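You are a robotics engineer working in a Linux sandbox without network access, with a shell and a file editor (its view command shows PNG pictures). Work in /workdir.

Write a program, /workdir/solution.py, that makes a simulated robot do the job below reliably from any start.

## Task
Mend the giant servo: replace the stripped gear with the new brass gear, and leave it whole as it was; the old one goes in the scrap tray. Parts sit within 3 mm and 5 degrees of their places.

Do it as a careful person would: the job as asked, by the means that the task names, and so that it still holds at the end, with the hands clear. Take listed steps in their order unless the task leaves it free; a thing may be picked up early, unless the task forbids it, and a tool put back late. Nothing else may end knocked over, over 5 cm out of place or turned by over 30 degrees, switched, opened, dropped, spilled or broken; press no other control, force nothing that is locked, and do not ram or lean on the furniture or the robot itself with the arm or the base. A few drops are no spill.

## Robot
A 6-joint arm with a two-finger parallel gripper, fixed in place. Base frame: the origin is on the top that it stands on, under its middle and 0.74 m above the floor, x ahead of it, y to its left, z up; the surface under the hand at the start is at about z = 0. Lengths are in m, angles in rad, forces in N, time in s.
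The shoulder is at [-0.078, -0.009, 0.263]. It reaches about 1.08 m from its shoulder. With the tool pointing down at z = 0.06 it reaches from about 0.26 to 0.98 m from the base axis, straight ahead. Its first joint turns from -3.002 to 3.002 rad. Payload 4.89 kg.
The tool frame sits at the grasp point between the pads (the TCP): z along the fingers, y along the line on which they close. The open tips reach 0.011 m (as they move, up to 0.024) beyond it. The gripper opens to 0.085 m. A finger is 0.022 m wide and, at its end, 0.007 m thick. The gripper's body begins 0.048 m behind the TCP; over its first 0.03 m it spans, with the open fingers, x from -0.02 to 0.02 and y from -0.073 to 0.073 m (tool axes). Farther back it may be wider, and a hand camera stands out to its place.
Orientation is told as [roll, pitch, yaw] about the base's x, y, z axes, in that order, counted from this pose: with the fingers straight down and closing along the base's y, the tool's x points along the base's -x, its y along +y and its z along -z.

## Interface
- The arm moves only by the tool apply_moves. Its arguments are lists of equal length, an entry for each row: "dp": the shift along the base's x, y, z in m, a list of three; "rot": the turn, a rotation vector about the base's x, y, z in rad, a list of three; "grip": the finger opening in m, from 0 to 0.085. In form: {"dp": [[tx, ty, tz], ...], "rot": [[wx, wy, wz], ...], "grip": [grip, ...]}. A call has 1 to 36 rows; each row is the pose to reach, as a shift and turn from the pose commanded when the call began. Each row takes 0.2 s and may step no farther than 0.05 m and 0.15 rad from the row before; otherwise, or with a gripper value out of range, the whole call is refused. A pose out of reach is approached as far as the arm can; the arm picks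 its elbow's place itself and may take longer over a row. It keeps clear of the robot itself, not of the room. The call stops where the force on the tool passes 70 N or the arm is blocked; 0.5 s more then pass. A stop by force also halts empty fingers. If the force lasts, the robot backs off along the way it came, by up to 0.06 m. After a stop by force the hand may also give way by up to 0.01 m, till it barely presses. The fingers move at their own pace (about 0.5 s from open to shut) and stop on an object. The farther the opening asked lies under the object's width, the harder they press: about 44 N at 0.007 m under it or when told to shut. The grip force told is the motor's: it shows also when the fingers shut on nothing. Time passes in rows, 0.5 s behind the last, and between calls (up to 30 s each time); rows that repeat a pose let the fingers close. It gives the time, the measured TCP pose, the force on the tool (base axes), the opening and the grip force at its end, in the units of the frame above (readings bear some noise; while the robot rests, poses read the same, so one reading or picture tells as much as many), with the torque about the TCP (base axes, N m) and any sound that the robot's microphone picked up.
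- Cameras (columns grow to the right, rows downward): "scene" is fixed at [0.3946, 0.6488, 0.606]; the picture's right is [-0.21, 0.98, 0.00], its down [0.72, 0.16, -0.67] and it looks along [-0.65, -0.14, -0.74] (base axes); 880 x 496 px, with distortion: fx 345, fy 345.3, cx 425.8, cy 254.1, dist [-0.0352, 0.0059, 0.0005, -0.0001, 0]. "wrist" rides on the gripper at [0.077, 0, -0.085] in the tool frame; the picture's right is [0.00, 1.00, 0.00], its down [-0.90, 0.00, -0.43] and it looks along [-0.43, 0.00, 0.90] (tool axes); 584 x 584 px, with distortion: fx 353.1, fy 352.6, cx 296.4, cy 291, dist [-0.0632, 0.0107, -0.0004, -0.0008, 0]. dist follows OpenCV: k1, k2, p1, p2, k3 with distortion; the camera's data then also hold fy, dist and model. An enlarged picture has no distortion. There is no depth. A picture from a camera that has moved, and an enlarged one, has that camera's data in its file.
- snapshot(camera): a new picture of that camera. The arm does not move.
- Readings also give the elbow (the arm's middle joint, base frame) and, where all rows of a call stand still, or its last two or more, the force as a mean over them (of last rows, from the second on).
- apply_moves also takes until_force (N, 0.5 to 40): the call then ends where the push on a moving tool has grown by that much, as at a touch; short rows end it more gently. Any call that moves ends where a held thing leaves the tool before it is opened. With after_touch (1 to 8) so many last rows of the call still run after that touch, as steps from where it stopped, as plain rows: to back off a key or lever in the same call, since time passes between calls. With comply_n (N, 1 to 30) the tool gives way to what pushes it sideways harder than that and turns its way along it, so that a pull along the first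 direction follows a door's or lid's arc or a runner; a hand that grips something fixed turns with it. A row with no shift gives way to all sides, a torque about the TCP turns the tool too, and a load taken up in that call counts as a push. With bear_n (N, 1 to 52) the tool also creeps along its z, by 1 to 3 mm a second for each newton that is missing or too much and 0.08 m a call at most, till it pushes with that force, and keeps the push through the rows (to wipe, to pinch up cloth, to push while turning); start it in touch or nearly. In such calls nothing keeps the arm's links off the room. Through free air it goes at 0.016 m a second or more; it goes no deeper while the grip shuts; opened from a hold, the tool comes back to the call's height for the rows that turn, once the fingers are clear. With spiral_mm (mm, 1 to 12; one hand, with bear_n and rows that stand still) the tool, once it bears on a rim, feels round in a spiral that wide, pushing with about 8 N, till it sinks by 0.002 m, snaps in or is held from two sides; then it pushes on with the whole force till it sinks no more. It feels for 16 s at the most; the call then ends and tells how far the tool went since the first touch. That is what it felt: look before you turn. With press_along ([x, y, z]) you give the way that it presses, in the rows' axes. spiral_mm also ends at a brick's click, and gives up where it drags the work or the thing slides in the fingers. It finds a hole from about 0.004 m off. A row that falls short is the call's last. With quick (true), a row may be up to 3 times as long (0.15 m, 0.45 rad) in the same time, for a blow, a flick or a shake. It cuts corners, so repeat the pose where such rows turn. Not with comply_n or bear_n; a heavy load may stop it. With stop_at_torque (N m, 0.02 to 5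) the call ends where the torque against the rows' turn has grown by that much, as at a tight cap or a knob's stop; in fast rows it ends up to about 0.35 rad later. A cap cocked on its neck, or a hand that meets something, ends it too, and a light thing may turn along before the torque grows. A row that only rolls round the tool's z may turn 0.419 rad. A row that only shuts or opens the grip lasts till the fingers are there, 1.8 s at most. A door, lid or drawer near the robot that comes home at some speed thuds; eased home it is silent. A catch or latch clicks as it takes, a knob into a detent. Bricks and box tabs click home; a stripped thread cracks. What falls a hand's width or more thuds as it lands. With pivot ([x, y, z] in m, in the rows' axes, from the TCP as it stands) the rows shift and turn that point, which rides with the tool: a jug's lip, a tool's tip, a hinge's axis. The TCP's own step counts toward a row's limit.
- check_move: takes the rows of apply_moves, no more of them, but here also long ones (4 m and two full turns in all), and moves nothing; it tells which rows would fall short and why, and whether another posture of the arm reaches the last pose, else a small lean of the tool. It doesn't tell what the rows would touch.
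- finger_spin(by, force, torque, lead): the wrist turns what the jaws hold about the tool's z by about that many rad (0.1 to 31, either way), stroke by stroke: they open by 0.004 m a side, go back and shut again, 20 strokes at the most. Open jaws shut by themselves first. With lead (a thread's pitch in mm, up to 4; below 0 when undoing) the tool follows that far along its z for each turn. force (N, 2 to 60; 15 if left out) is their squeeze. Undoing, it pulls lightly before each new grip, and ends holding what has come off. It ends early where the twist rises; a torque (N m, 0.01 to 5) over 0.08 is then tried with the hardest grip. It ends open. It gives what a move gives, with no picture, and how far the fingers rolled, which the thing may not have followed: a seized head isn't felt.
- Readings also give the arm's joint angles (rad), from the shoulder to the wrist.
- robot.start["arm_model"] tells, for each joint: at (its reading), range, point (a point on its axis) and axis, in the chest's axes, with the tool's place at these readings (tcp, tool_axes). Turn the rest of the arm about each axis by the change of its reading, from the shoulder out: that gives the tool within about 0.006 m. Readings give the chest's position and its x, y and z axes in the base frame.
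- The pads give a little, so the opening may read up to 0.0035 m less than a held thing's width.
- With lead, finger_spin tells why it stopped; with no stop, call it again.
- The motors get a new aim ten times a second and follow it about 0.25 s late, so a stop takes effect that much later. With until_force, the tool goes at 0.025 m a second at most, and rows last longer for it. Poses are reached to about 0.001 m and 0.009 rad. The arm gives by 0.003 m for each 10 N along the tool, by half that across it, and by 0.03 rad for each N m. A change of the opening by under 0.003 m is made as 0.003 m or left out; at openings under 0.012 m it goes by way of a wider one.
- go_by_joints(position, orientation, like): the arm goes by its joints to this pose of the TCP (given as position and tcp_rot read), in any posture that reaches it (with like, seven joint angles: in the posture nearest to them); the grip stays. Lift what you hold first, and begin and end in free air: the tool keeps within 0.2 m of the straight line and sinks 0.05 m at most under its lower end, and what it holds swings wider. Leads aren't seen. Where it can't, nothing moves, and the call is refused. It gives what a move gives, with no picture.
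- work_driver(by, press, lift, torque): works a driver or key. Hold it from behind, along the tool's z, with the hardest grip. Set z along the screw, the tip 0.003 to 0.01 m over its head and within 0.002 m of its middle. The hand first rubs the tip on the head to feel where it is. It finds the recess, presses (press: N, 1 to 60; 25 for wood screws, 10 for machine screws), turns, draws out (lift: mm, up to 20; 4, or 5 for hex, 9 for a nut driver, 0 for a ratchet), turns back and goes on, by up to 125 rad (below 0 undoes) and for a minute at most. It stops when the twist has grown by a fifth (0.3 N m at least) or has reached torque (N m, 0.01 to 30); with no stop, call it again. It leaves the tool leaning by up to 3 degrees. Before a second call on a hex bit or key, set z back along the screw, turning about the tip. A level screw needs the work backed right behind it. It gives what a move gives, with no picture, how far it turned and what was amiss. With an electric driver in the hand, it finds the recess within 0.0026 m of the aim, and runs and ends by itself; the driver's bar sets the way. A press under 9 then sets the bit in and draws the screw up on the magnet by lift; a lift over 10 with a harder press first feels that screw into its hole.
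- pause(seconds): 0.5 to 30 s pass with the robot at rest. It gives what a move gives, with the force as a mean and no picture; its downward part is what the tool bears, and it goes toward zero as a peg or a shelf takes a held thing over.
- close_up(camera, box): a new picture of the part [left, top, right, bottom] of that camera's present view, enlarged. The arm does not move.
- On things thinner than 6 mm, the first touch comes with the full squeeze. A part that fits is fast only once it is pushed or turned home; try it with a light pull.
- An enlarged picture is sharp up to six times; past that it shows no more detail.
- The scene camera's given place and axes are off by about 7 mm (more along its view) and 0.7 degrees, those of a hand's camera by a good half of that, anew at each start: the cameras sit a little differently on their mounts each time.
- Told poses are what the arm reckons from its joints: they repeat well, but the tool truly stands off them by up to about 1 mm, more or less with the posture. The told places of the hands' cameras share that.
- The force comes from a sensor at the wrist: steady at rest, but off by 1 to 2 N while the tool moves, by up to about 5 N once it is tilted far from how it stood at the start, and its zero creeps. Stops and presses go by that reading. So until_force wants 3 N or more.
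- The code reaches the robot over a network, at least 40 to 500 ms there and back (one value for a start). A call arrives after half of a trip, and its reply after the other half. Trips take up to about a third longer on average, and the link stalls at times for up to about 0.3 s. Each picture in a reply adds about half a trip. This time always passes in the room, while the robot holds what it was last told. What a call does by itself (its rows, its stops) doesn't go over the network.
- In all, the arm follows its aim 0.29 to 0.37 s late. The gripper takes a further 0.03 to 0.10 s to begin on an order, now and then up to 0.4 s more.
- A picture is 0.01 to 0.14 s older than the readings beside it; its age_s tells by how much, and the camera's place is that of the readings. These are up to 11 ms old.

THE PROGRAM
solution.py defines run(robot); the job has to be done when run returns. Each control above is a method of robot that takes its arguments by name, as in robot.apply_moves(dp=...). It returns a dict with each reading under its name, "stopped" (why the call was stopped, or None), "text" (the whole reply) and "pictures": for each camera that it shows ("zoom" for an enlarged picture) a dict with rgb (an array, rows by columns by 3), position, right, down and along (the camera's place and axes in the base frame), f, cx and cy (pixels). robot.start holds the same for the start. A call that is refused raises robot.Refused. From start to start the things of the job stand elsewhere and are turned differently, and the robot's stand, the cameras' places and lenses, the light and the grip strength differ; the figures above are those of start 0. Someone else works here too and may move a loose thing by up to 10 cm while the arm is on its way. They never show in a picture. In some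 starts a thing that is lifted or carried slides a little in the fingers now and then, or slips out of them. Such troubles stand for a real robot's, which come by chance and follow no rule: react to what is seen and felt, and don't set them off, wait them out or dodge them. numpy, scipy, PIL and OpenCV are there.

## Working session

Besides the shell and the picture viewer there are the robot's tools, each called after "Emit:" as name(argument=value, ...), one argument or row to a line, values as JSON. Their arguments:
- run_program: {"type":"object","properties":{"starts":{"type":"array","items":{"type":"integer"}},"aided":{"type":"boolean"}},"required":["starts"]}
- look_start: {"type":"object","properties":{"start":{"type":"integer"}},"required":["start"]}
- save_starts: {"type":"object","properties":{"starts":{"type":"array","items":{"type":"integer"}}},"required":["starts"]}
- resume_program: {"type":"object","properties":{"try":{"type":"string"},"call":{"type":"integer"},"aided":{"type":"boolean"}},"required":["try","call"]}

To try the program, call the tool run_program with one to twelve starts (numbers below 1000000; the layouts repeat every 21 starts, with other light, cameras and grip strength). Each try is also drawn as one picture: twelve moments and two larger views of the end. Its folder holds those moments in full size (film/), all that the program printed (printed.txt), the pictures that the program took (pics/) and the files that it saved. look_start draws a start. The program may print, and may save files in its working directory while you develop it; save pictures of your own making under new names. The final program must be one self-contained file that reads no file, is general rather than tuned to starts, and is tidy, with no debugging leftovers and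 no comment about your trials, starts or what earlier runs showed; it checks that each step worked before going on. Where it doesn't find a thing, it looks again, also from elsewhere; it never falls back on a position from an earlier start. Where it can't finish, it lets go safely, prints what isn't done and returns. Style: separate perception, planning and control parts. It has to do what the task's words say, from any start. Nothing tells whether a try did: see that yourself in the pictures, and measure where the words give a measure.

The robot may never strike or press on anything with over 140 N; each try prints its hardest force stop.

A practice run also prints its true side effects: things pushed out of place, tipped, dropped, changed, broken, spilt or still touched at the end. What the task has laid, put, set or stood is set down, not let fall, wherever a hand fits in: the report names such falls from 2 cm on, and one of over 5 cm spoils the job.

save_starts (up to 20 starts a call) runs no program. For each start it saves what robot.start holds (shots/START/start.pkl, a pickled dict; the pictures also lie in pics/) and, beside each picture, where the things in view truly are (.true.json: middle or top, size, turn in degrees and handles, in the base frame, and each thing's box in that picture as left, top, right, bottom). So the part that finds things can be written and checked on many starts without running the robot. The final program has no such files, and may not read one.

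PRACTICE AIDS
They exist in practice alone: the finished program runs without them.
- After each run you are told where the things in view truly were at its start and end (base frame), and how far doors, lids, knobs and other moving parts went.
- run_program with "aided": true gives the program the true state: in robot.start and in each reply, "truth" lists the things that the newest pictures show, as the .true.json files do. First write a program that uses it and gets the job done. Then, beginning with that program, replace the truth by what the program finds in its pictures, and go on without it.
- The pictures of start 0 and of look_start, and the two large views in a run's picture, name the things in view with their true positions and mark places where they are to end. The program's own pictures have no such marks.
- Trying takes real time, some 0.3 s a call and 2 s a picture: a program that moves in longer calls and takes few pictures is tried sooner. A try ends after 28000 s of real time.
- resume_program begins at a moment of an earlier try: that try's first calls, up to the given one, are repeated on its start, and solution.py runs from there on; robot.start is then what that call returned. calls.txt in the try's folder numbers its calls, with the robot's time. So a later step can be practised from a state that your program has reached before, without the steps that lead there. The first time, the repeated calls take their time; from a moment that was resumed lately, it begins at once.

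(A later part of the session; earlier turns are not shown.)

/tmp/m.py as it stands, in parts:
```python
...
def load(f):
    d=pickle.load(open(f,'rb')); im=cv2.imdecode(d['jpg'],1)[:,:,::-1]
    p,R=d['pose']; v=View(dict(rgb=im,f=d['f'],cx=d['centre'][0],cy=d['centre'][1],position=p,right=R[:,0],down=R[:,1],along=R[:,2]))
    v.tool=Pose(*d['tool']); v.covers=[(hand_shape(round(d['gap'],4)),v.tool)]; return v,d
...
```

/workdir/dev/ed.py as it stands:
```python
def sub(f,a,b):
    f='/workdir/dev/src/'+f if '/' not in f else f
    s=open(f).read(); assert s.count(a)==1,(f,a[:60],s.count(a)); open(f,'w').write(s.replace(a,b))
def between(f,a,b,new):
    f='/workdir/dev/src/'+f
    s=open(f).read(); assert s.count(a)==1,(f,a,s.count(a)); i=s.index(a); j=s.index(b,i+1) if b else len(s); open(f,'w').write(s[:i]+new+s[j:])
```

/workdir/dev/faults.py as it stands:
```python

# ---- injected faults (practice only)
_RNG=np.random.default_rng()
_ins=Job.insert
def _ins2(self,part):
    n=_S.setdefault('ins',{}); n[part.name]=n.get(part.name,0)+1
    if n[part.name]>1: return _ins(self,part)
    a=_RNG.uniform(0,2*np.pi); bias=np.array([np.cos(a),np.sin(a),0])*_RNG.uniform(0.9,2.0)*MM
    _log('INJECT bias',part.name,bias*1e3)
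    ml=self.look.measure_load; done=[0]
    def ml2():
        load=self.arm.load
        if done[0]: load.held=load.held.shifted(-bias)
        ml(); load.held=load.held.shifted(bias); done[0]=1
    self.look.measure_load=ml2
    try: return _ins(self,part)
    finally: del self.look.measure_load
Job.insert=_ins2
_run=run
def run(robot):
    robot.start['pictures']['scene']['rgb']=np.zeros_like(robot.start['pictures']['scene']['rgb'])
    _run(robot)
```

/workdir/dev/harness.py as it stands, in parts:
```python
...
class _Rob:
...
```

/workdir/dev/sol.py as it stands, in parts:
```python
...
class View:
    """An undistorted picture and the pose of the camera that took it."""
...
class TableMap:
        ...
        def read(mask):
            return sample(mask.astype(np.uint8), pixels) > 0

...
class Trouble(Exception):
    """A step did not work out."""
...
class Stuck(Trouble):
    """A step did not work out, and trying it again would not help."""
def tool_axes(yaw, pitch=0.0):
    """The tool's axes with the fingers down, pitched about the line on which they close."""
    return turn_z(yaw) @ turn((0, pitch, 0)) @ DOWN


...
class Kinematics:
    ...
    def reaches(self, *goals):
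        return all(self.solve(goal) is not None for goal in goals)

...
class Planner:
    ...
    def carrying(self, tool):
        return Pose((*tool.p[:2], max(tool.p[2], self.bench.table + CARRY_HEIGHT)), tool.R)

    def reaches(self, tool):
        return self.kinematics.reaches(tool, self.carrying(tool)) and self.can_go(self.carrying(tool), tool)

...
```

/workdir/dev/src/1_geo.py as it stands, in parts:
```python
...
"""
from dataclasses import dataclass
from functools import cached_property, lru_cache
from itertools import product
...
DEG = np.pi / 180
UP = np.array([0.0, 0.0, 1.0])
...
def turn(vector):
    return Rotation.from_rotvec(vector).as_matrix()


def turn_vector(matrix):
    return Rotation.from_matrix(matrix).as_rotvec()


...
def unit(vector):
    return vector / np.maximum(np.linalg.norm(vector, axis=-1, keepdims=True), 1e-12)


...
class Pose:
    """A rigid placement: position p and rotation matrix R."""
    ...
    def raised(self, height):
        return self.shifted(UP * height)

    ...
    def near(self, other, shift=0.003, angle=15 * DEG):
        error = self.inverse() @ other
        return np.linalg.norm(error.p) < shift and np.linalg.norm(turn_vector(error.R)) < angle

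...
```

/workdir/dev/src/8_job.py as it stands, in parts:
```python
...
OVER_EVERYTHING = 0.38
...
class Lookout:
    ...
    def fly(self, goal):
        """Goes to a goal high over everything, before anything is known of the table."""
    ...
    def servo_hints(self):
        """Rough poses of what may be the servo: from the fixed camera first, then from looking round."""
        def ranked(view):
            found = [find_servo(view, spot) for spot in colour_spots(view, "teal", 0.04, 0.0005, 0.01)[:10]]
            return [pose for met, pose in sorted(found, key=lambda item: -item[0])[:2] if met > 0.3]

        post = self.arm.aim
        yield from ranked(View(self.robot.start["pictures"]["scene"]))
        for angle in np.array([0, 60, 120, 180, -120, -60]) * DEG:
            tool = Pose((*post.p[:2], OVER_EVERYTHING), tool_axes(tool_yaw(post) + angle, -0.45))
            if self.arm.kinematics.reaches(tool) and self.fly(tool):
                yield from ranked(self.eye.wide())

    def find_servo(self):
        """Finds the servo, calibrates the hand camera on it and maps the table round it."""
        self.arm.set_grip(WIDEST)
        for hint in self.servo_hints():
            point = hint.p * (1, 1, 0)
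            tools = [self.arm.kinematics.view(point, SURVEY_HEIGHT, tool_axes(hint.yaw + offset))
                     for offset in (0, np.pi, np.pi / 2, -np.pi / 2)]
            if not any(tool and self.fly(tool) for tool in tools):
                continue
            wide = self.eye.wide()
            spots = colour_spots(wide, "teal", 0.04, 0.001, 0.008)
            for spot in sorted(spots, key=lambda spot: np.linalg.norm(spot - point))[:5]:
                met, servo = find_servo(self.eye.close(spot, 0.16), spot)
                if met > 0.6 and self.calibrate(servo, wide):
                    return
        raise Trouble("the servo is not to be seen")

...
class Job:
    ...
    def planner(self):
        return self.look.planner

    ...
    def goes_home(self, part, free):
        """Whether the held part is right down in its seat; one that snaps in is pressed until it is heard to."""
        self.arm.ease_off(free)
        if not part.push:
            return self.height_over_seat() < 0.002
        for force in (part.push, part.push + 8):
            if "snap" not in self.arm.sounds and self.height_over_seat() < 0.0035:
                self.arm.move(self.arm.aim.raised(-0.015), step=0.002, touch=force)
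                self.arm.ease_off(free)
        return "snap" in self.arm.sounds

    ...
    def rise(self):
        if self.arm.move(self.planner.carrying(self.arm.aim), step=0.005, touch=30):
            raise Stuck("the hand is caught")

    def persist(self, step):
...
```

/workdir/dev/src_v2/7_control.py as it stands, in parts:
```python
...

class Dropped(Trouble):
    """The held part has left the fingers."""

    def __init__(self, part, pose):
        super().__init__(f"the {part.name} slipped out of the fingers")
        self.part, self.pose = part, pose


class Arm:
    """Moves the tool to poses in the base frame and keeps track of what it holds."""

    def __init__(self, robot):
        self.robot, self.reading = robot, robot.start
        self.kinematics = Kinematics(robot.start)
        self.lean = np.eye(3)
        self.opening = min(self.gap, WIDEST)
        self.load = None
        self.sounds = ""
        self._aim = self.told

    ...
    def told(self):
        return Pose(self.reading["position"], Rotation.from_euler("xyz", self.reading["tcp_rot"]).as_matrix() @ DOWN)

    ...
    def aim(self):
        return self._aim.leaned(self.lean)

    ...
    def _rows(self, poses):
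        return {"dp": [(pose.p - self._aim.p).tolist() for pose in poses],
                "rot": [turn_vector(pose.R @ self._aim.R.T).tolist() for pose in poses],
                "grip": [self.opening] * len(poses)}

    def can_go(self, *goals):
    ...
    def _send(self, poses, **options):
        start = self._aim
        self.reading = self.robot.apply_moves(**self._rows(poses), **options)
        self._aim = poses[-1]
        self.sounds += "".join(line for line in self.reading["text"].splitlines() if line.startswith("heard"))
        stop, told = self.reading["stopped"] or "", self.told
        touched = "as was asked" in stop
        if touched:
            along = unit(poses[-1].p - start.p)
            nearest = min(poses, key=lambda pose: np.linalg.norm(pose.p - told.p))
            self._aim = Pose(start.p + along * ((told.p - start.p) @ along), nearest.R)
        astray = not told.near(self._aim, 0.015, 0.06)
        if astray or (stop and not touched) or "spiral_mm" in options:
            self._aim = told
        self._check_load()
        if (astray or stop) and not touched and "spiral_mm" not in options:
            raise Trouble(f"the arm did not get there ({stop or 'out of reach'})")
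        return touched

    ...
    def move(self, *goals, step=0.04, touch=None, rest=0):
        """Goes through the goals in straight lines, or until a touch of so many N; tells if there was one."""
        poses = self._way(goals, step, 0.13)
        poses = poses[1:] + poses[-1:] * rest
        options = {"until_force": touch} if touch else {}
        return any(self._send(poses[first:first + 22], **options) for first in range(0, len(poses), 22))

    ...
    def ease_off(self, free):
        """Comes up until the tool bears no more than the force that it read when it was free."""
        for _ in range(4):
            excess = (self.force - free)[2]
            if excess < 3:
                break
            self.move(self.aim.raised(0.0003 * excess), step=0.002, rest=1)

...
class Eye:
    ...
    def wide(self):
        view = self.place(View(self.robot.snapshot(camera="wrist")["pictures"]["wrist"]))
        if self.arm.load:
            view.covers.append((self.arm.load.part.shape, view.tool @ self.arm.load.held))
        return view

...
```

View /tmp/a.png

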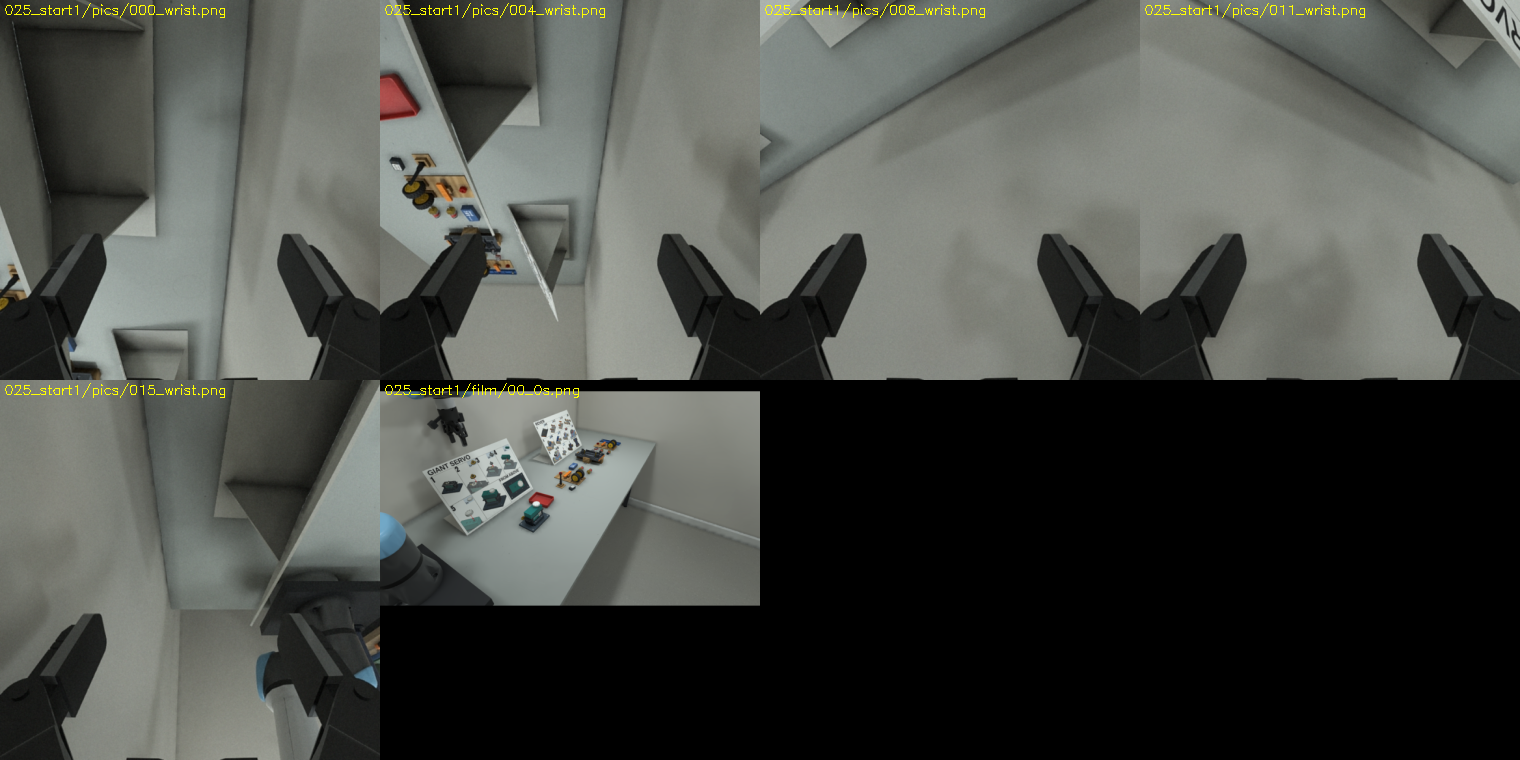

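```bash
cd /workdir; for s in 7 9; do echo == $s; grep -A14 'INJECT bias gear cover' runs/025_start$s/log.txt | sed 's/  */ /g' | cut -c1-1000 | grep -v route; done
```

```text
== 7
 243.5 INJECT bias gear cover [ 1.65 -0.71 0. ]
 243.5 > insert gear cover
 246.4 mv 11 [199.32 -69.59 98.3 ] {} p [0.6929, -0.5697, 0.0754] F [-0.3, 0.4, -0.7] gap 0.0381 []
 248.2 mv 5 [ 0. 0. -16.59] {'until_force': 8} p [0.6928, -0.5696, 0.0584] F [-0.2, 0.4, 0.2] gap 0.0381 []
 248.2 held 43 gear cover met 0.85 shift [0.23 0.23 0.17] turn 0.5 tilt 0.1 err [-0.37 -0.09 -0.18] yaw -0.1 tilt 0.1/0 0.4s
 250.4 mv 5 [ 0.43 -1.86 -3.83] {} p [0.6934, -0.5722, 0.0548] F [0.1, 0.3, 0.1] gap 0.0381 []
 252.4 mv 6 [ 0. 0. -28.] {'until_force': 6} p [0.6934, -0.5715, 0.0266] F [-0.5, 0.2, -0.6] gap 0.0381 []
 253.8 mv 5 [ 0. 0. -9.] {'until_force': 4} p [0.6935, -0.5718, 0.0239] F [-0.4, 0.0, 0.3] gap 0.0381 ['stopped in row 4: the force on the tool changed by as much as was aske']
 253.8 > goes_home gear cover
 253.8 = height_over_seat 3.0 lat [ 0.19 -0.15 3.02] 0.0s
 256.1 mv 8 [ 0. 0. -15.] {'until_force': 31} p [0.6941, -0.5727, 0.0239] F [-6.0, 6.3, 27.9] gap 0.0381 []
 256.1 SHORT time_s: 256.1 ; position: [0.6941, -0.5727, 0.0239] ; tcp_rot: [-0.004, -0.009, -1.569] ; force: [-6.0, 6.3, 27.9] ; torque: [0.01, 0.03, 0.01] ; finger_gap: 0.0381 ; grip_force: 28.7 ; joint angles: [-0.89, 1.159, 0.0, 0.857, 2.019, 1.578, 0.679] ; elbow: [0.311, -0.2981, 0.4329] ; joints allow a turn about the tool's z of: [2.269, -3.665] ; chest position: [-0.0001, 0.0001, 0.2629] ; chest axes: [[1.0, 0.0, 0.0006], [0.0, 1.0, -0.0005], [-0.0006, 0.0005, 1.0]]
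 256.1 TROUBLE the arm did not get there (out of reach) [] [ 694.1 -572.7 23.9]
 259.0 mv 11 [ 0. 0. 51.4] {'until_force': 30} p [0.6934, -0.572, 0.06] F [-0.3, 0.2, -1.1] gap 0.0381 []
== 9
 247.7 INJECT bias gear cover [-1.62 0.84 0. ]
 247.7 > insert gear cover
 250.4 mv 10 [ 42.65 -159.53 98.55] {} p [0.6936, -0.57, 0.0731] F [0.4, 0.2, -0.3] gap 0.038 []
 252.1 mv 5 [ 0. 0. -16.29] {'until_force': 8} p [0.6938, -0.5703, 0.0566] F [0.2, 0.1, 0.2] gap 0.038 []
 252.1 held 48 gear cover met 0.80 shift [0.01 0.12 0. ] turn 0.1 tilt 0.0 err [ 0.36 -0.22 -0.47] yaw 0.1 tilt 0.2/0 0.5s
 254.3 mv 5 [-0.97 1.61 -3.99] {} p [0.6927, -0.5685, 0.0533] F [0.5, -0.7, 0.1] gap 0.038 []
 256.2 mv 6 [ 0. 0. -28.] {'until_force': 6} p [0.6929, -0.5688, 0.0254] F [0.7, 0.2, -0.6] gap 0.038 []
 257.6 mv 5 [ 0. 0. -9.] {'until_force': 4} p [0.6929, -0.5691, 0.0223] F [0.8, 0.1, 0.9] gap 0.038 ['stopped in row 4: the force on the tool changed by as much as was aske']
 257.6 > goes_home gear cover
 257.6 = height_over_seat 2.9 lat [ 0.81 -0.26 2.94] 0.0s
 259.9 mv 8 [ 0. 0. -15.] {'until_force': 31} p [0.6941, -0.5697, 0.0207] F [-4.0, 4.4, 25.8] gap 0.038 []
 259.9 SHORT time_s: 259.9 ; position: [0.6941, -0.5697, 0.0207] ; tcp_rot: [0.003, -0.011, -1.566] ; force: [-4.0, 4.4, 25.8] ; torque: [-0.08, 0.04, 0.0] ; finger_gap: 0.038 ; grip_force: 29.9 ; joint angles: [-0.888, 1.154, 0.0, 0.876, 2.04, 1.576, 0.677] ; elbow: [0.31, -0.2971, 0.435] ; joints allow a turn about the tool's z of: [2.269, -3.665] ; chest position: [-0.0002, -0.0, 0.2631] ; chest axes: [[1.0, 0.0, 0.0006], [0.0, 1.0, -0.0005], [-0.0006, 0.0005, 1.0]]
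 261.5 mv 5 [0. 0. 7.71] {} p [0.694, -0.5693, 0.0208] F [-0.1, 0.4, 10.9] gap 0.038 []
 262.8 mv 3 [0. 0. 3.24] {} p [0.694, -0.5694, 0.0211] F [0.3, -0.1, 6.3] gap 0.038 []
```

```bash
cd /workdir; cat > /tmp/s.py <<'E'
import pickle,glob,json,numpy as np
np.set_printoptions(precision=2,suppress=True)
for d in sorted(glob.glob('/workdir/shots/*'),key=lambda d:int(d.split('/')[-1])):
    s=pickle.load(open(d+'/start.pkl','rb')); c=s['pictures']['scene']
    T={}
    for f in glob.glob(d+'/pics/*.true.json'):
        j=json.load(open(f)); j=j if isinstance(j,list) else j.get('things',j)
        for t in j: T[t['name']]=t
    p=np.array(c['position']); a=np.array(c['along']); hit=p-a*p[2]/a[2]
    g=T.get('gear cover'); g=np.array(g.get('centre',g.get('middle'))) if g else np.full(3,np.nan)
    print(d.split('/')[-1],'cam',p,'hit',hit[:2],'servo',g,'d %.2f'%np.linalg.norm((g-hit)[:2]),'tcp',np.array(s['position']))
E
python3 /tmp/s.py
```

```text
0 cam [0.39 0.65 0.61] hit [-0.14  0.53] servo [0.26 0.52 0.06] d 0.40 tcp [-0.11  0.5   0.37]
1 cam [ 0.06 -0.5   0.61] hit [ 0.72 -0.09] servo [ 0.52 -0.06  0.06] d 0.20 tcp [0.53 0.37 0.29]
2 cam [ 0.23 -0.65  0.55] hit [ 0.73 -0.66] servo [ 0.69 -0.57  0.  ] d 0.10 tcp [ 0.48 -0.37  0.24]
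3 cam [ 0.4  -0.65  0.7 ] hit [ 0.31 -0.48] servo [ 0.69 -0.57  0.  ] d 0.40 tcp [ 0.12 -0.49  0.28]
4 cam [0.4  0.64 0.55] hit [-0.44 -0.72] servo [ 0.69 -0.57  0.  ] d 1.14 tcp [ 0.21 -0.39  0.22]
5 cam [ 0.4  -0.65  0.77] hit [ 1.07 -0.19] servo [ 0.52 -0.16  0.06] d 0.55 tcp [0.62 0.07 0.34]
6 cam [ 0.23 -0.5   0.55] hit [ 0.74 -0.14] servo [ 0.69 -0.57  0.  ] d 0.43 tcp [ 0.46 -0.06  0.31]
7 cam [0.22 0.49 0.71] hit [ 0.11 -0.19] servo [ 0.69 -0.57  0.  ] d 0.70 tcp [ 0.44 -0.35  0.26]
8 cam [ 0.06 -0.65  0.71] hit [ 1.15 -0.18] servo [ 0.59 -0.57  0.  ] d 0.68 tcp [ 0.29 -0.37  0.24]
9 cam [0.4  0.64 0.55] hit [ 10.12 -12.23] servo [ 0.69 -0.57  0.  ] d 14.99 tcp [ 0.45 -0.33  0.27]
10 cam [0.4  0.49 0.55] hit [-0.25 -0.64] servo [ 0.69 -0.57  0.  ] d 0.95 tcp [ 0.32 -0.44  0.31]
11 cam [0.4  0.65 0.6 ] hit [0.57 0.58] servo [0.26 0.52 0.06] d 0.32 tcp [0.32 0.47 0.27]
12 cam [ 0.4  -0.65  0.71] hit [ 0.95 -0.39] servo [ 0.69 -0.57  0.  ] d 0.31 tcp [ 0.59 -0.17  0.26]
13 cam [0.05 0.65 0.77] hit [0.5  0.58] servo [0.26 0.52 0.06] d 0.25 tcp [0.45 0.41 0.3 ]
14 cam [0.23 0.5  0.55] hit [1.13 0.03] servo [ 0.54 -0.62  0.  ] d 0.87 tcp [ 0.32 -0.38  0.26]
15 cam [0.4  0.65 0.77] hit [-0.09  0.72] servo [0.26 0.52 0.06] d 0.40 tcp [-0.14  0.36  0.31]
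16 cam [ 0.4  -0.65  0.61] hit [ 0.11 -0.37] servo [ 0.26 -0.48  0.06] d 0.18 tcp [-0.04 -0.56  0.27]
17 cam [0.05 0.5  0.7 ] hit [0.06 0.34] servo [0.05 0.75 0.  ] d 0.41 tcp [0.22 0.47 0.23]
18 cam [ 0.4  -0.5   0.76] hit [ 0.29 -0.47] servo [ 0.4  -0.34  0.06] d 0.17 tcp [ 0.06 -0.59  0.3 ]
19 cam [ 0.4  -0.65  0.61] hit [ 0.34 -0.22] servo [ 0.33 -0.41  0.06] d 0.19 tcp [ 0.07 -0.56  0.29]
107 cam [0.22 0.49 0.55] hit [ 1.14 -0.83] servo [ 0.69 -0.57  0.  ] d 0.52 tcp [ 0.41 -0.37  0.22]
111 cam [0.22 0.49 0.55] hit [ 0.74 -0.9 ] servo [ 0.69 -0.57  0.  ] d 0.33 tcp [ 0.06 -0.43  0.24]
```

```bash
cd /workdir; grep -h -B1 "'until_force': 31" runs/02[1345]_start*/log.txt | grep -v '^--' | sed 's/  */ /g' | sed "s/stopped in row \([0-9]*\): [^']*/row \1/" | cut -c1-150 | tail -44; grep -A12 'INJECT bias brass' runs/025_start5/log.txt | sed 's/  */ /g' | cut -c1-420 | tail -6;  grep -A30 'INJECT bias gear cover' runs/025_start5/log.txt | sed 's/  */ /g' | cut -c1-330 | tail -22
```

```text
 315.6 = height_over_seat 0.9 lat [0.14 0.36 0.87] 0.0s
 318.4 mv 8 [ 0. 0. -15.] {'until_force': 31} p [0.257, 0.5201, 0.0812] F [-0.6, 0.8, 0.6] gap 0.038 ['heard: snap', 'row 8']
 249.8 = height_over_seat 1.3 lat [ 0.07 -0.01 1.29] 0.0s
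 252.3 mv 8 [ 0. 0. -15.] {'until_force': 31} p [0.6929, -0.5702, 0.0207] F [-0.2, 0.5, 0.3] gap 0.0381 ['heard: snap', 'row 8']
 343.1 = height_over_seat 1.3 lat [0.29 0.47 1.27] 0.0s
 345.6 mv 8 [ 0. 0. -15.] {'until_force': 31} p [0.2565, 0.5207, 0.0807] F [-0.4, -0.7, 0.6] gap 0.038 ['heard: snap', 'row 8']
 276.0 = height_over_seat 1.2 lat [ 0.64 -0.11 1.23] 0.0s
 278.6 mv 8 [ 0. 0. -15.] {'until_force': 31} p [0.543, -0.6208, 0.0207] F [-0.6, 0.2, 0.5] gap 0.0381 ['heard: snap', 'row 8']
 411.2 = height_over_seat 1.0 lat [-0.09 -0.5 1.02] 0.0s
 413.6 mv 8 [ 0. 0. -15.] {'until_force': 31} p [0.257, 0.5197, 0.0806] F [0.0, -0.5, 1.7] gap 0.0378 ['heard: snap', 'row 8']
 527.0 = height_over_seat 0.9 lat [-0.07 0.05 0.9 ] 0.0s
 529.3 mv 8 [ 0. 0. -15.] {'until_force': 31} p [0.2572, 0.5208, 0.0804] F [-0.2, 0.3, 0.6] gap 0.038 ['heard: snap', 'row 8']
 566.1 = height_over_seat 1.0 lat [-0.19 0.11 1.04] 0.0s
 568.6 mv 8 [ 0. 0. -15.] {'until_force': 31} p [0.6933, -0.5699, 0.021] F [-7.9, 8.8, 28.3] gap 0.0382 ['heard: snap']
2655.7 = height_over_seat 1.2 lat [0.39 0.13 1.23] 0.0s
2658.6 mv 8 [ 0. 0. -15.] {'until_force': 31} p [0.6934, -0.5708, 0.0204] F [-0.2, 1.1, 0.1] gap 0.038 ['heard: snap', 'row 8']
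 604.7 = height_over_seat 1.2 lat [0.12 0.28 1.17] 0.0s
 607.6 mv 8 [ 0. 0. -15.] {'until_force': 31} p [0.692, -0.5701, 0.0204] F [-0.5, 0.1, 0.9] gap 0.038 ['heard: snap', 'row 8']
 305.0 = height_over_seat 1.3 lat [0.06 0.32 1.35] 0.0s
 307.4 mv 8 [ 0. 0. -15.] {'until_force': 31} p [0.6929, -0.5698, 0.0195] F [-7.5, 5.5, 25.3] gap 0.038 ['heard: snap']
 452.8 = height_over_seat 1.2 lat [0.02 0.29 1.17] 0.0s
 455.4 mv 8 [ 0. 0. -15.] {'until_force': 31} p [0.6928, -0.5707, 0.0215] F [-0.6, -0.3, 1.3] gap 0.0381 ['heard: snap', 'row 8']
 572.1 = height_over_seat 1.3 lat [0.25 0.03 1.27] 0.0s
 574.6 mv 8 [ 0. 0. -15.] {'until_force': 31} p [0.6927, -0.5705, 0.0204] F [-3.9, 2.4, 2.9] gap 0.0381 ['heard: snap', 'row 8']
 667.7 = height_over_seat 1.2 lat [ 0.16 -0.56 1.2 ] 0.0s
 670.1 mv 8 [ 0. 0. -15.] {'until_force': 31} p [0.2571, 0.5199, 0.0808] F [-0.2, 0.8, 0.9] gap 0.0379 ['heard: snap', 'row 8']
 710.0 = height_over_seat 0.9 lat [-0.01 0.56 0.9 ] 0.0s
 712.6 mv 8 [ 0. 0. -15.] {'until_force': 31} p [0.5438, -0.6205, 0.0208] F [-0.8, 1.0, 1.4] gap 0.038 ['heard: snap', 'row 8']
 724.8 = height_over_seat 1.2 lat [ 0.09 -0.24 1.17] 0.0s
 727.2 mv 8 [ 0. 0. -15.] {'until_force': 31} p [0.2573, 0.5204, 0.0816] F [1.0, 0.9, 0.9] gap 0.038 ['heard: snap', 'row 8']
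 327.4 = height_over_seat 1.1 lat [-0.33 0.28 1.1 ] 0.0s
 330.3 mv 8 [ 0. 0. -15.] {'until_force': 31} p [0.6934, -0.57, 0.0207] F [-0.1, -0.2, 1.3] gap 0.038 ['heard: snap', 'row 8']
 586.1 = height_over_seat 1.2 lat [0.02 0.28 1.17] 0.0s
 588.8 mv 8 [ 0. 0. -15.] {'until_force': 31} p [0.6918, -0.5699, 0.0206] F [-0.9, 0.4, -0.2] gap 0.038 ['heard: snap', 'row 8']
 344.0 = height_over_seat 1.8 lat [ 0.8 -0.56 1.83] 0.0s
 346.6 mv 8 [ 0. 0. -15.] {'until_force': 31} p [0.0537, 0.7515, 0.0256] F [3.5, 0.0, 0.4] gap 0.038 ['heard: snap', 'row 8']
 244.7 = height_over_seat 2.2 lat [-0.89 -0.37 2.23] 0.0s
 247.0 mv 8 [ 0. 0. -15.] {'until_force': 31} p [0.3984, -0.3376, 0.0811] F [-0.6, 0.6, 1.2] gap 0.0379 ['heard: snap', 'row 8']
 348.2 = height_over_seat 1.0 lat [0.34 1. 1.03] 0.0s
 350.6 mv 8 [ 0. 0. -15.] {'until_force': 31} p [0.5196, -0.1571, 0.0806] F [1.9, 2.4, 0.9] gap 0.0378 ['heard: snap', 'row 8']
 253.8 = height_over_seat 3.0 lat [ 0.19 -0.15 3.02] 0.0s
 256.1 mv 8 [ 0. 0. -15.] {'until_force': 31} p [0.6941, -0.5727, 0.0239] F [-6.0, 6.3, 27.9] gap 0.0381 []
 257.6 = height_over_seat 2.9 lat [ 0.81 -0.26 2.94] 0.0s
 259.9 mv 8 [ 0. 0. -15.] {'until_force': 31} p [0.6941, -0.5697, 0.0207] F [-4.0, 4.4, 25.8] gap 0.038 []
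 251.7 mv 3 [ 0. 0. -12.] {'until_force': 6} p [0.5242, -0.1591, 0.0996] F [-0.1, 0.1, -0.4] gap 0.0094 ['stopped in row 3: the force on the tool changed by as much as was aske']
 251.7 > goes_home brass gear
 251.7 = height_over_seat 12.9 lat [-0.15 -0.05 12.92] 0.0s
 251.7 held 43 brass gear met 0.84 shift [-0.07 0.17 -0.05] turn -0.3 tilt 1.1 err [ 0.64 0.19 -1.4 ] yaw -0.2 tilt 0.9/1 0.4s
 251.7 = height_over_seat 13.0 lat [-0.07 0.11 12.97] 0.0s
 256.4 mv 10 [0. 0. 0.] {'bear_n': 6, 'spiral_mm': 3} p [0.5249, -0.1576, 0.0858] F [-0.9, 0.3, 0.3] gap 0.0094 ["joints allow a turn about the tool's z of: [3.491, -2.443]", 'the tool went since the first touch: [0.0002, 0.0008, -0.0129]', 'stopped in row 10: it sank and bears again, or is held from two sides;']
 348.2 > goes_home gear cover
 348.2 = height_over_seat 1.0 lat [0.34 1. 1.03] 0.0s
 350.6 mv 8 [ 0. 0. -15.] {'until_force': 31} p [0.5196, -0.1571, 0.0806] F [1.9, 2.4, 0.9] gap 0.0378 ['heard: snap', 'stopped in row 8: the force on the tool changed by as much as was aske']
 351.9 mv 1 [0. 0. 0.] {} p [0.5189, -0.1575, 0.0803] F [0.0, -0.1, -0.4] gap 0.048 []
 351.9 > confirm gear cover
 354.0 mv 6 [ 0. 0.03 32.3 ] {} p [0.519, -0.1578, 0.1127] F [-0.2, -0.1, -1.0] gap 0.048 []
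 354.0 rest 55 gear cover met 0.81 r 0.008 shift [-0.13 0.09 -0.17] err [-0.13 0.09 0.13] yaw 0.0 tilt 0.0/0 0.7s
 354.0 > pick horn disc
 354.0 > locate horn disc
 354.0 = route 135 135 0.0s
 357.6 mv 7 [-78.64 -99.68 22.32] {} p [0.4399, -0.2572, 0.1347] F [0.0, 0.3, -0.6] gap 0.048 []
 357.6 tray fit 0.65 [-18.54 -13.83 -10.77] 0.3s
 357.6 rest 57 horn disc met 0.88 r 0.02 shift [ 0.14 -0.1 -0.38] err [-0.22 0.42 -1.19] yaw -0.5 tilt 0.3/0 0.2s
 357.6 = choose_grip (-1, 0, 0.032) 0.0s
 357.6 = route 135 135 0.0s
 360.8 mv 3 [ 0.12 -0.07 0. ] {} p [0.4407, -0.2581, 0.1345] F [-0.3, -0.4, -1.0] gap 0.0421 []
 365.1 TRUTHMOVED horn disc [0.441, -0.258, 0.006] 0.0 -> [0.391, -0.212, 0.006] -4.0 0
 365.1 mv 17 [ 0. 0. -75.67] {'until_force': 8} p [0.4403, -0.2577, 0.0588] F [-0.5, -0.1, -0.2] gap 0.0421 []
 365.1 rest 58 horn disc met 0.06 r 0.008 shift [-8.76 0.87 0.45] err [ 41.04 -44.69 -0.74] yaw 4.9 tilt 0.2/0 0.3s
 365.1 > search horn disc
 365.1 = route 135 330 0.0s
 368.7 mv 9 [ 0.02 -0.03 270.67] {} p [0.4401, -0.2575, 0.3299] F [-0.6, 0.5, -0.7] gap 0.0421 []
```

```bash
cd /workdir/dev; python3 - <<'E'
from ed import *
sub('1_geo.py','from dataclasses import dataclass\n','from contextlib import suppress\nfrom dataclasses import dataclass\n')
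sub('7_control.py','''class Dropped(Trouble):''','''class Astray(Trouble):
    """The arm ended away from where it was sent."""


class Dropped(Trouble):''')
sub('7_control.py','''        return {"dp": [(pose.p - self._aim.p).tolist() for pose in poses],
                "rot": [turn_vector(pose.R @ self._aim.R.T).tolist() for pose in poses],
                "grip": [self.opening] * len(poses)}
''','''        """The poses as shifts and turns from the present aim; the turns carry on past half a turn."""
        turns = [np.zeros(3)]
        for pose in poses:
            short = turn_vector(pose.R @ self._aim.R.T)
            turns.append(min(short, short - 2 * np.pi * unit(short), key=lambda way: np.linalg.norm(way - turns[-1])))
        return {"dp": [(pose.p - self._aim.p).tolist() for pose in poses], "rot": np.array(turns[1:]).tolist(),
                "grip": [self.opening] * len(poses)}
''')
sub('7_control.py','astray = not told.near(self._aim, 0.015, 0.06)','astray = not told.near(self._aim, 0.015 + self.GIVE * np.linalg.norm(self.force), 0.06)')
sub('7_control.py','''keeps track of what it holds."""
''','''keeps track of what it holds."""
    GIVE = 0.0006      # the most that the arm gives, in m for each N
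''')
sub('7_control.py','raise Trouble(f"the arm did not get there','raise Astray(f"the arm did not get there')
sub('7_control.py','self.aim.raised(0.0003 * excess)','self.aim.raised(self.GIVE / 2 * excess)')
sub('8_job.py','self.arm.move(self.arm.aim.raised(-0.015), step=0.002, touch=force)','self.arm.move(self.arm.aim.raised(-0.004 - self.arm.GIVE * force), step=0.002, touch=force)')
sub('8_job.py','''        if self.arm.move(self.planner.carrying(self.arm.aim), step=0.005, touch=30):
            raise Stuck("the hand is caught")
''','''        """Takes the hand straight up to the carrying height, or as far as the arm reaches."""
        with suppress(Astray):
            if self.arm.move(self.planner.carrying(self.arm.aim), step=0.005, touch=30):
                raise Stuck("the hand is caught")
''')
between('8_job.py','        post = self.arm.aim\n','    def find_servo(self):','''        yield from ranked(View(self.robot.start["pictures"]["scene"]))
        start, outward = self.post, self.arm.kinematics.outward(self.post.p)
        posts = (0.42 * outward + 0.46 * UP, start.p * (1, 1, 0) + OVER_EVERYTHING * UP)
        for post, angle in product(posts, np.array([0, -55, -110, 55, 110]) * DEG):
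            tool = Pose(post, tool_axes(np.arctan2(outward[1], outward[0]) + angle, -0.4))
            if self.arm.kinematics.reaches(tool) and self.fly(tool):
                yield from ranked(self.eye.wide())
                yield from ranked(View(self.robot.snapshot(camera="scene")["pictures"]["scene"]))

''')
sub('8_job.py','''        start, outward = self.post, self.arm.kinematics.outward(self.post.p)
        posts = (0.42 * outward + 0.46 * UP, start.p * (1, 1, 0) + OVER_EVERYTHING * UP)
''','''        start = np.array(self.robot.start["position"]) * (1, 1, 0)
        outward = unit(start)
        posts = (0.42 * outward + 0.46 * UP, start + OVER_EVERYTHING * UP)
''')
s=open('faults.py').read()
s=s.replace("    _run(robot)\n","""    _run(robot)
_ga=_Rob.__getattr__
def _ga2(s,n):
    g=_ga(s,n)
    if n!='snapshot': return g
    def h(**k):
        r=g(**k)
        if k['camera']=='scene': r['pictures']['scene']['rgb']=np.zeros_like(r['pictures']['scene']['rgb'])
        return r
    return h
_Rob.__getattr__=_ga2
""")
open('faults.py','w').write(s)
E
./build.sh harness.py faults.py; python3 -c "import sol"
```

```text
(no output)
```

Emit:
run_program(
  starts=[1,7,9,15,16,19,8,14],
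  aided=true,
)

```text
start 1: the program ran to its end; ended at 366 s after 236 calls; force stops 0; side effects: none; picture: runs/026_start1/film.png
truly, at the start (base frame, m): new brass gear middle [0.505, -0.003, 0.006], turned 10.0 degrees; gear cover middle [0.52, -0.057, 0.063], turned 0.0 degrees; horn disc middle [0.543, -0.057, 0.081], turned 0.0 degrees; scrap tray top [0.651, 0.003, 0.004], turned -83.0 degrees; servo leaflet middle [0.51, 0.215, 0.133], turned -3.0 degrees
truly, at the end (base frame, m): gear cover middle [0.52, -0.057, 0.063], turned 1.0 degrees; horn disc middle [0.543, -0.057, 0.081], turned 0.0 degrees; stripped gear middle [0.651, 0.002, 0.01], turned 0.0 degrees; scrap tray top [0.651, 0.003, 0.004], turned -83.0 degrees; scrap tray middle [0.651, 0.003, 0.011], turned -83.0 degrees; servo leaflet middle [0.51, 0.215, 0.133], turned -3.0 degrees; rover aerial middle [0.827, -0.005, 0.044], turned 0.0 degrees; aerial block middle [0.827, -0.005, 0.007], turned 0.0 degrees; rover receiver middle [0.833, -0.077, 0.008], turned -10.0 degrees; rover wheel middle [0.905, -0.06, 0.032], turned -157.0 degrees
The servo is mended and the stripped gear is in the scrap tray.
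t 366.2 pics 58 cpu 38

start 7: the program ran to its end; ended at 343 s after 239 calls; force stops 0; side effects: none; picture: runs/026_start7/film.png
truly, at the start (base frame, m): new brass gear middle [0.576, -0.561, -0.054], turned 93.0 degrees; gear cover middle [0.693, -0.57, 0.003], turned -90.0 degrees; horn disc middle [0.693, -0.593, 0.021], turned -90.0 degrees; scrap tray top [0.624, -0.771, -0.056], turned -178.0 degrees
truly, at the end (base frame, m): new brass gear middle [0.693, -0.575, 0.003], turned 91.0 degrees; output gear middle [0.693, -0.593, 0.007], turned -90.0 degrees; gear cover middle [0.563, -0.593, -0.049], turned -89.0 degrees; horn disc middle [0.593, -0.49, -0.054], turned -90.0 degrees; stripped gear middle [0.609, -0.756, -0.05], turned -89.0 degrees; scrap tray top [0.624, -0.771, -0.056], turned -178.0 degrees; scrap tray middle [0.624, -0.771, -0.049], turned -178.0 degrees; servo leaflet middle [0.954, -0.465, 0.073], turned -78.0 degrees; rover aerial middle [0.745, -0.877, -0.016], turned -90.0 degrees; aerial block middle [0.745, -0.877, -0.053], turned -90.0 degrees; rover receiver middle [0.673, -0.883, -0.052], turned -100.0 degrees; rover wheel middle [0.69, -0.955, -0.028], turned 113.0 degrees
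Trying again, since the gear cover slipped out of the fingers.
Stopped, since the hand is caught. Not done: put back the gear cover; put back the horn disc; see that the stripped gear is still in the tray.
t 343.0 pics 55 cpu 48

start 9: the program ran to its end; ended at 302 s after 218 calls; force stops 0; side effects: none; picture: runs/026_start9/film.png
truly, at the start (base frame, m): new brass gear middle [0.605, -0.707, -0.054], turned -79.0 degrees; gear cover middle [0.693, -0.57, 0.003], turned -90.0 degrees; horn disc middle [0.693, -0.593, 0.021], turned -90.0 degrees; scrap tray top [0.762, -0.741, -0.056], turned 3.0 degrees
truly, at the end (base frame, m): new brass gear middle [0.693, -0.575, 0.003], turned -77.0 degrees; output gear middle [0.693, -0.593, 0.007], turned -89.0 degrees; gear cover middle [0.783, -0.437, -0.049], turned -89.0 degrees; horn disc middle [0.583, -0.55, -0.054], turned -90.0 degrees; stripped gear middle [0.763, -0.729, -0.05], turned -89.0 degrees; scrap tray top [0.762, -0.741, -0.056], turned 3.0 degrees; scrap tray middle [0.762, -0.741, -0.049], turned 3.0 degrees; servo leaflet middle [0.966, -0.517, 0.073], turned -98.0 degrees; rover aerial middle [0.745, -0.877, -0.016], turned -90.0 degrees; aerial block middle [0.745, -0.877, -0.053], turned -90.0 degrees; rover receiver middle [0.673, -0.883, -0.052], turned -100.0 degrees; rover wheel middle [0.69, -0.955, -0.028], turned 113.0 degrees
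Stopped, since the hand is caught. Not done: put back the gear cover; put back the horn disc; see that the stripped gear is still in the tray.
t 301.5 pics 47 cpu 32

start 15: the program ran to its end; ended at 308 s after 221 calls; force stops 0; side effects: none; picture: runs/026_start15/film.png
truly, at the start (base frame, m): new brass gear middle [0.189, 0.637, 0.006], turned -139.0 degrees; gear cover middle [0.257, 0.52, 0.063], turned 90.0 degrees; horn disc middle [0.257, 0.543, 0.081], turned 90.0 degrees; scrap tray top [0.306, 0.71, 0.004], turned -39.0 degrees; servo leaflet middle [-0.051, 0.608, 0.133], turned 84.0 degrees
truly, at the end (base frame, m): gear cover middle [0.257, 0.52, 0.063], turned 90.0 degrees; horn disc middle [0.257, 0.543, 0.081], turned 90.0 degrees; stripped gear middle [0.306, 0.709, 0.01], turned 90.0 degrees; scrap tray top [0.306, 0.71, 0.004], turned -39.0 degrees; scrap tray middle [0.306, 0.71, 0.011], turned -39.0 degrees; servo leaflet middle [-0.051, 0.608, 0.133], turned 84.0 degrees; rover aerial middle [0.205, 0.827, 0.044], turned 90.0 degrees; aerial block middle [0.205, 0.827, 0.007], turned 90.0 degrees; rover receiver middle [0.277, 0.833, 0.008], turned 80.0 degrees; rover wheel middle [0.26, 0.905, 0.032], turned -67.0 degrees
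The servo is mended and the stripped gear is in the scrap tray.
t 307.6 pics 52 cpu 30

start 16: the program ran to its end; ended at 90 s after 337 calls; force stops 0; side effects: none; picture: runs/026_start16/film.png
truly, at the start (base frame, m): new brass gear middle [0.251, -0.659, 0.006], turned 88.0 degrees; gear cover middle [0.257, -0.479, 0.063], turned -45.0 degrees; horn disc middle [0.273, -0.495, 0.081], turned -45.0 degrees; scrap tray top [0.391, -0.573, 0.004], turned -142.0 degrees
truly, at the end (base frame, m): new brass gear middle [0.251, -0.659, 0.006], turned 88.0 degrees; gear cover middle [0.257, -0.479, 0.063], turned -45.0 degrees; horn disc middle [0.273, -0.495, 0.081], turned -45.0 degrees; scrap tray top [0.391, -0.573, 0.004], turned -142.0 degrees
Trying again, since the servo is not to be seen.
Trying again, since the servo is not to be seen.
Trying again, since the servo is not to be seen.
Trying again, since the servo is not to be seen.
Trying again, since the servo is not to be seen.
Trying again, since the servo is not to be seen.
Stopped, since the servo is not to be seen. Not done: find the servo; take off the horn disc; take off the gear cover; take out the output gear; put the stripped gear in the scrap tray; fit the brass gear; put back the output gear; put back the gear cover; put back the horn disc; see that the stripped gear is still in the tray.
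t 89.0 pics 42 cpu 4

start 19: the program ran to its end; ended at 416 s after 261 calls; force stops 0; side effects: none; picture: runs/026_start19/film.png
truly, at the start (base frame, m): new brass gear middle [0.33, -0.488, 0.006], turned 11.0 degrees; gear cover middle [0.327, -0.408, 0.063], turned -45.0 degrees; horn disc middle [0.344, -0.424, 0.081], turned -45.0 degrees; scrap tray top [0.476, -0.482, 0.004], turned 42.0 degrees
truly, at the end (base frame, m): gear cover middle [0.327, -0.408, 0.063], turned -45.0 degrees; horn disc middle [0.344, -0.424, 0.081], turned -46.0 degrees; stripped gear middle [0.477, -0.482, 0.01], turned -45.0 degrees; scrap tray top [0.476, -0.482, 0.004], turned 42.0 degrees; scrap tray middle [0.476, -0.482, 0.011], turned 42.0 degrees; servo leaflet middle [0.557, -0.257, 0.133], turned -52.0 degrees; rover aerial middle [0.581, -0.588, 0.044], turned -45.0 degrees; aerial block middle [0.581, -0.588, 0.007], turned -45.0 degrees; rover receiver middle [0.534, -0.644, 0.008], turned -55.0 degrees; rover wheel middle [0.597, -0.682, 0.032], turned 158.0 degrees
The servo is mended and the stripped gear is in the scrap tray.
t 416.2 pics 62 cpu 34

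start 8: the program ran to its end; ended at 313 s after 232 calls; force stops 0; side effects: none; picture: runs/026_start8/film.png
truly, at the start (base frame, m): new brass gear middle [0.479, -0.499, -0.054], turned 3.0 degrees; gear cover middle [0.593, -0.57, 0.003], turned -90.0 degrees; horn disc middle [0.593, -0.593, 0.021], turned -90.0 degrees; scrap tray top [0.676, -0.642, -0.056], turned 62.0 degrees
truly, at the end (base frame, m): gear cover middle [0.593, -0.57, 0.003], turned -90.0 degrees; horn disc middle [0.593, -0.593, 0.021], turned -89.0 degrees; stripped gear middle [0.675, -0.641, -0.05], turned -90.0 degrees; scrap tray top [0.676, -0.642, -0.056], turned 62.0 degrees; scrap tray middle [0.676, -0.642, -0.049], turned 62.0 degrees; servo leaflet middle [0.91, -0.696, 0.073], turned -105.0 degrees; rover aerial middle [0.645, -0.877, -0.016], turned -90.0 degrees; aerial block middle [0.645, -0.877, -0.053], turned -90.0 degrees; rover receiver middle [0.573, -0.883, -0.052], turned -100.0 degrees; rover wheel middle [0.59, -0.955, -0.028], turned 113.0 degrees
The servo is mended and the stripped gear is in the scrap tray.
t 312.9 pics 56 cpu 36

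start 14: the program ran to its end; ended at 310 s after 245 calls; force stops 0; side effects: none; picture: runs/026_start14/film.png
truly, at the start (base frame, m): new brass gear middle [0.501, -0.804, -0.054], turned -103.0 degrees; gear cover middle [0.543, -0.62, 0.003], turned -90.0 degrees; horn disc middle [0.543, -0.643, 0.021], turned -90.0 degrees; scrap tray top [0.648, -0.691, -0.056], turned 31.0 degrees
truly, at the end (base frame, m): gear cover middle [0.543, -0.62, 0.003], turned -90.0 degrees; horn disc middle [0.543, -0.643, 0.021], turned -91.0 degrees; stripped gear middle [0.649, -0.691, -0.05], turned -90.0 degrees; scrap tray top [0.648, -0.691, -0.056], turned 31.0 degrees; scrap tray middle [0.648, -0.691, -0.049], turned 31.0 degrees; servo leaflet middle [0.852, -0.634, 0.073], turned -97.0 degrees; rover aerial middle [0.595, -0.927, -0.016], turned -90.0 degrees; aerial block middle [0.595, -0.927, -0.053], turned -90.0 degrees; rover receiver middle [0.523, -0.933, -0.052], turned -100.0 degrees; rover wheel middle [0.54, -1.005, -0.028], turned 113.0 degrees
The servo is mended and the stripped gear is in the scrap tray.
t 309.7 pics 75 cpu 43
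```

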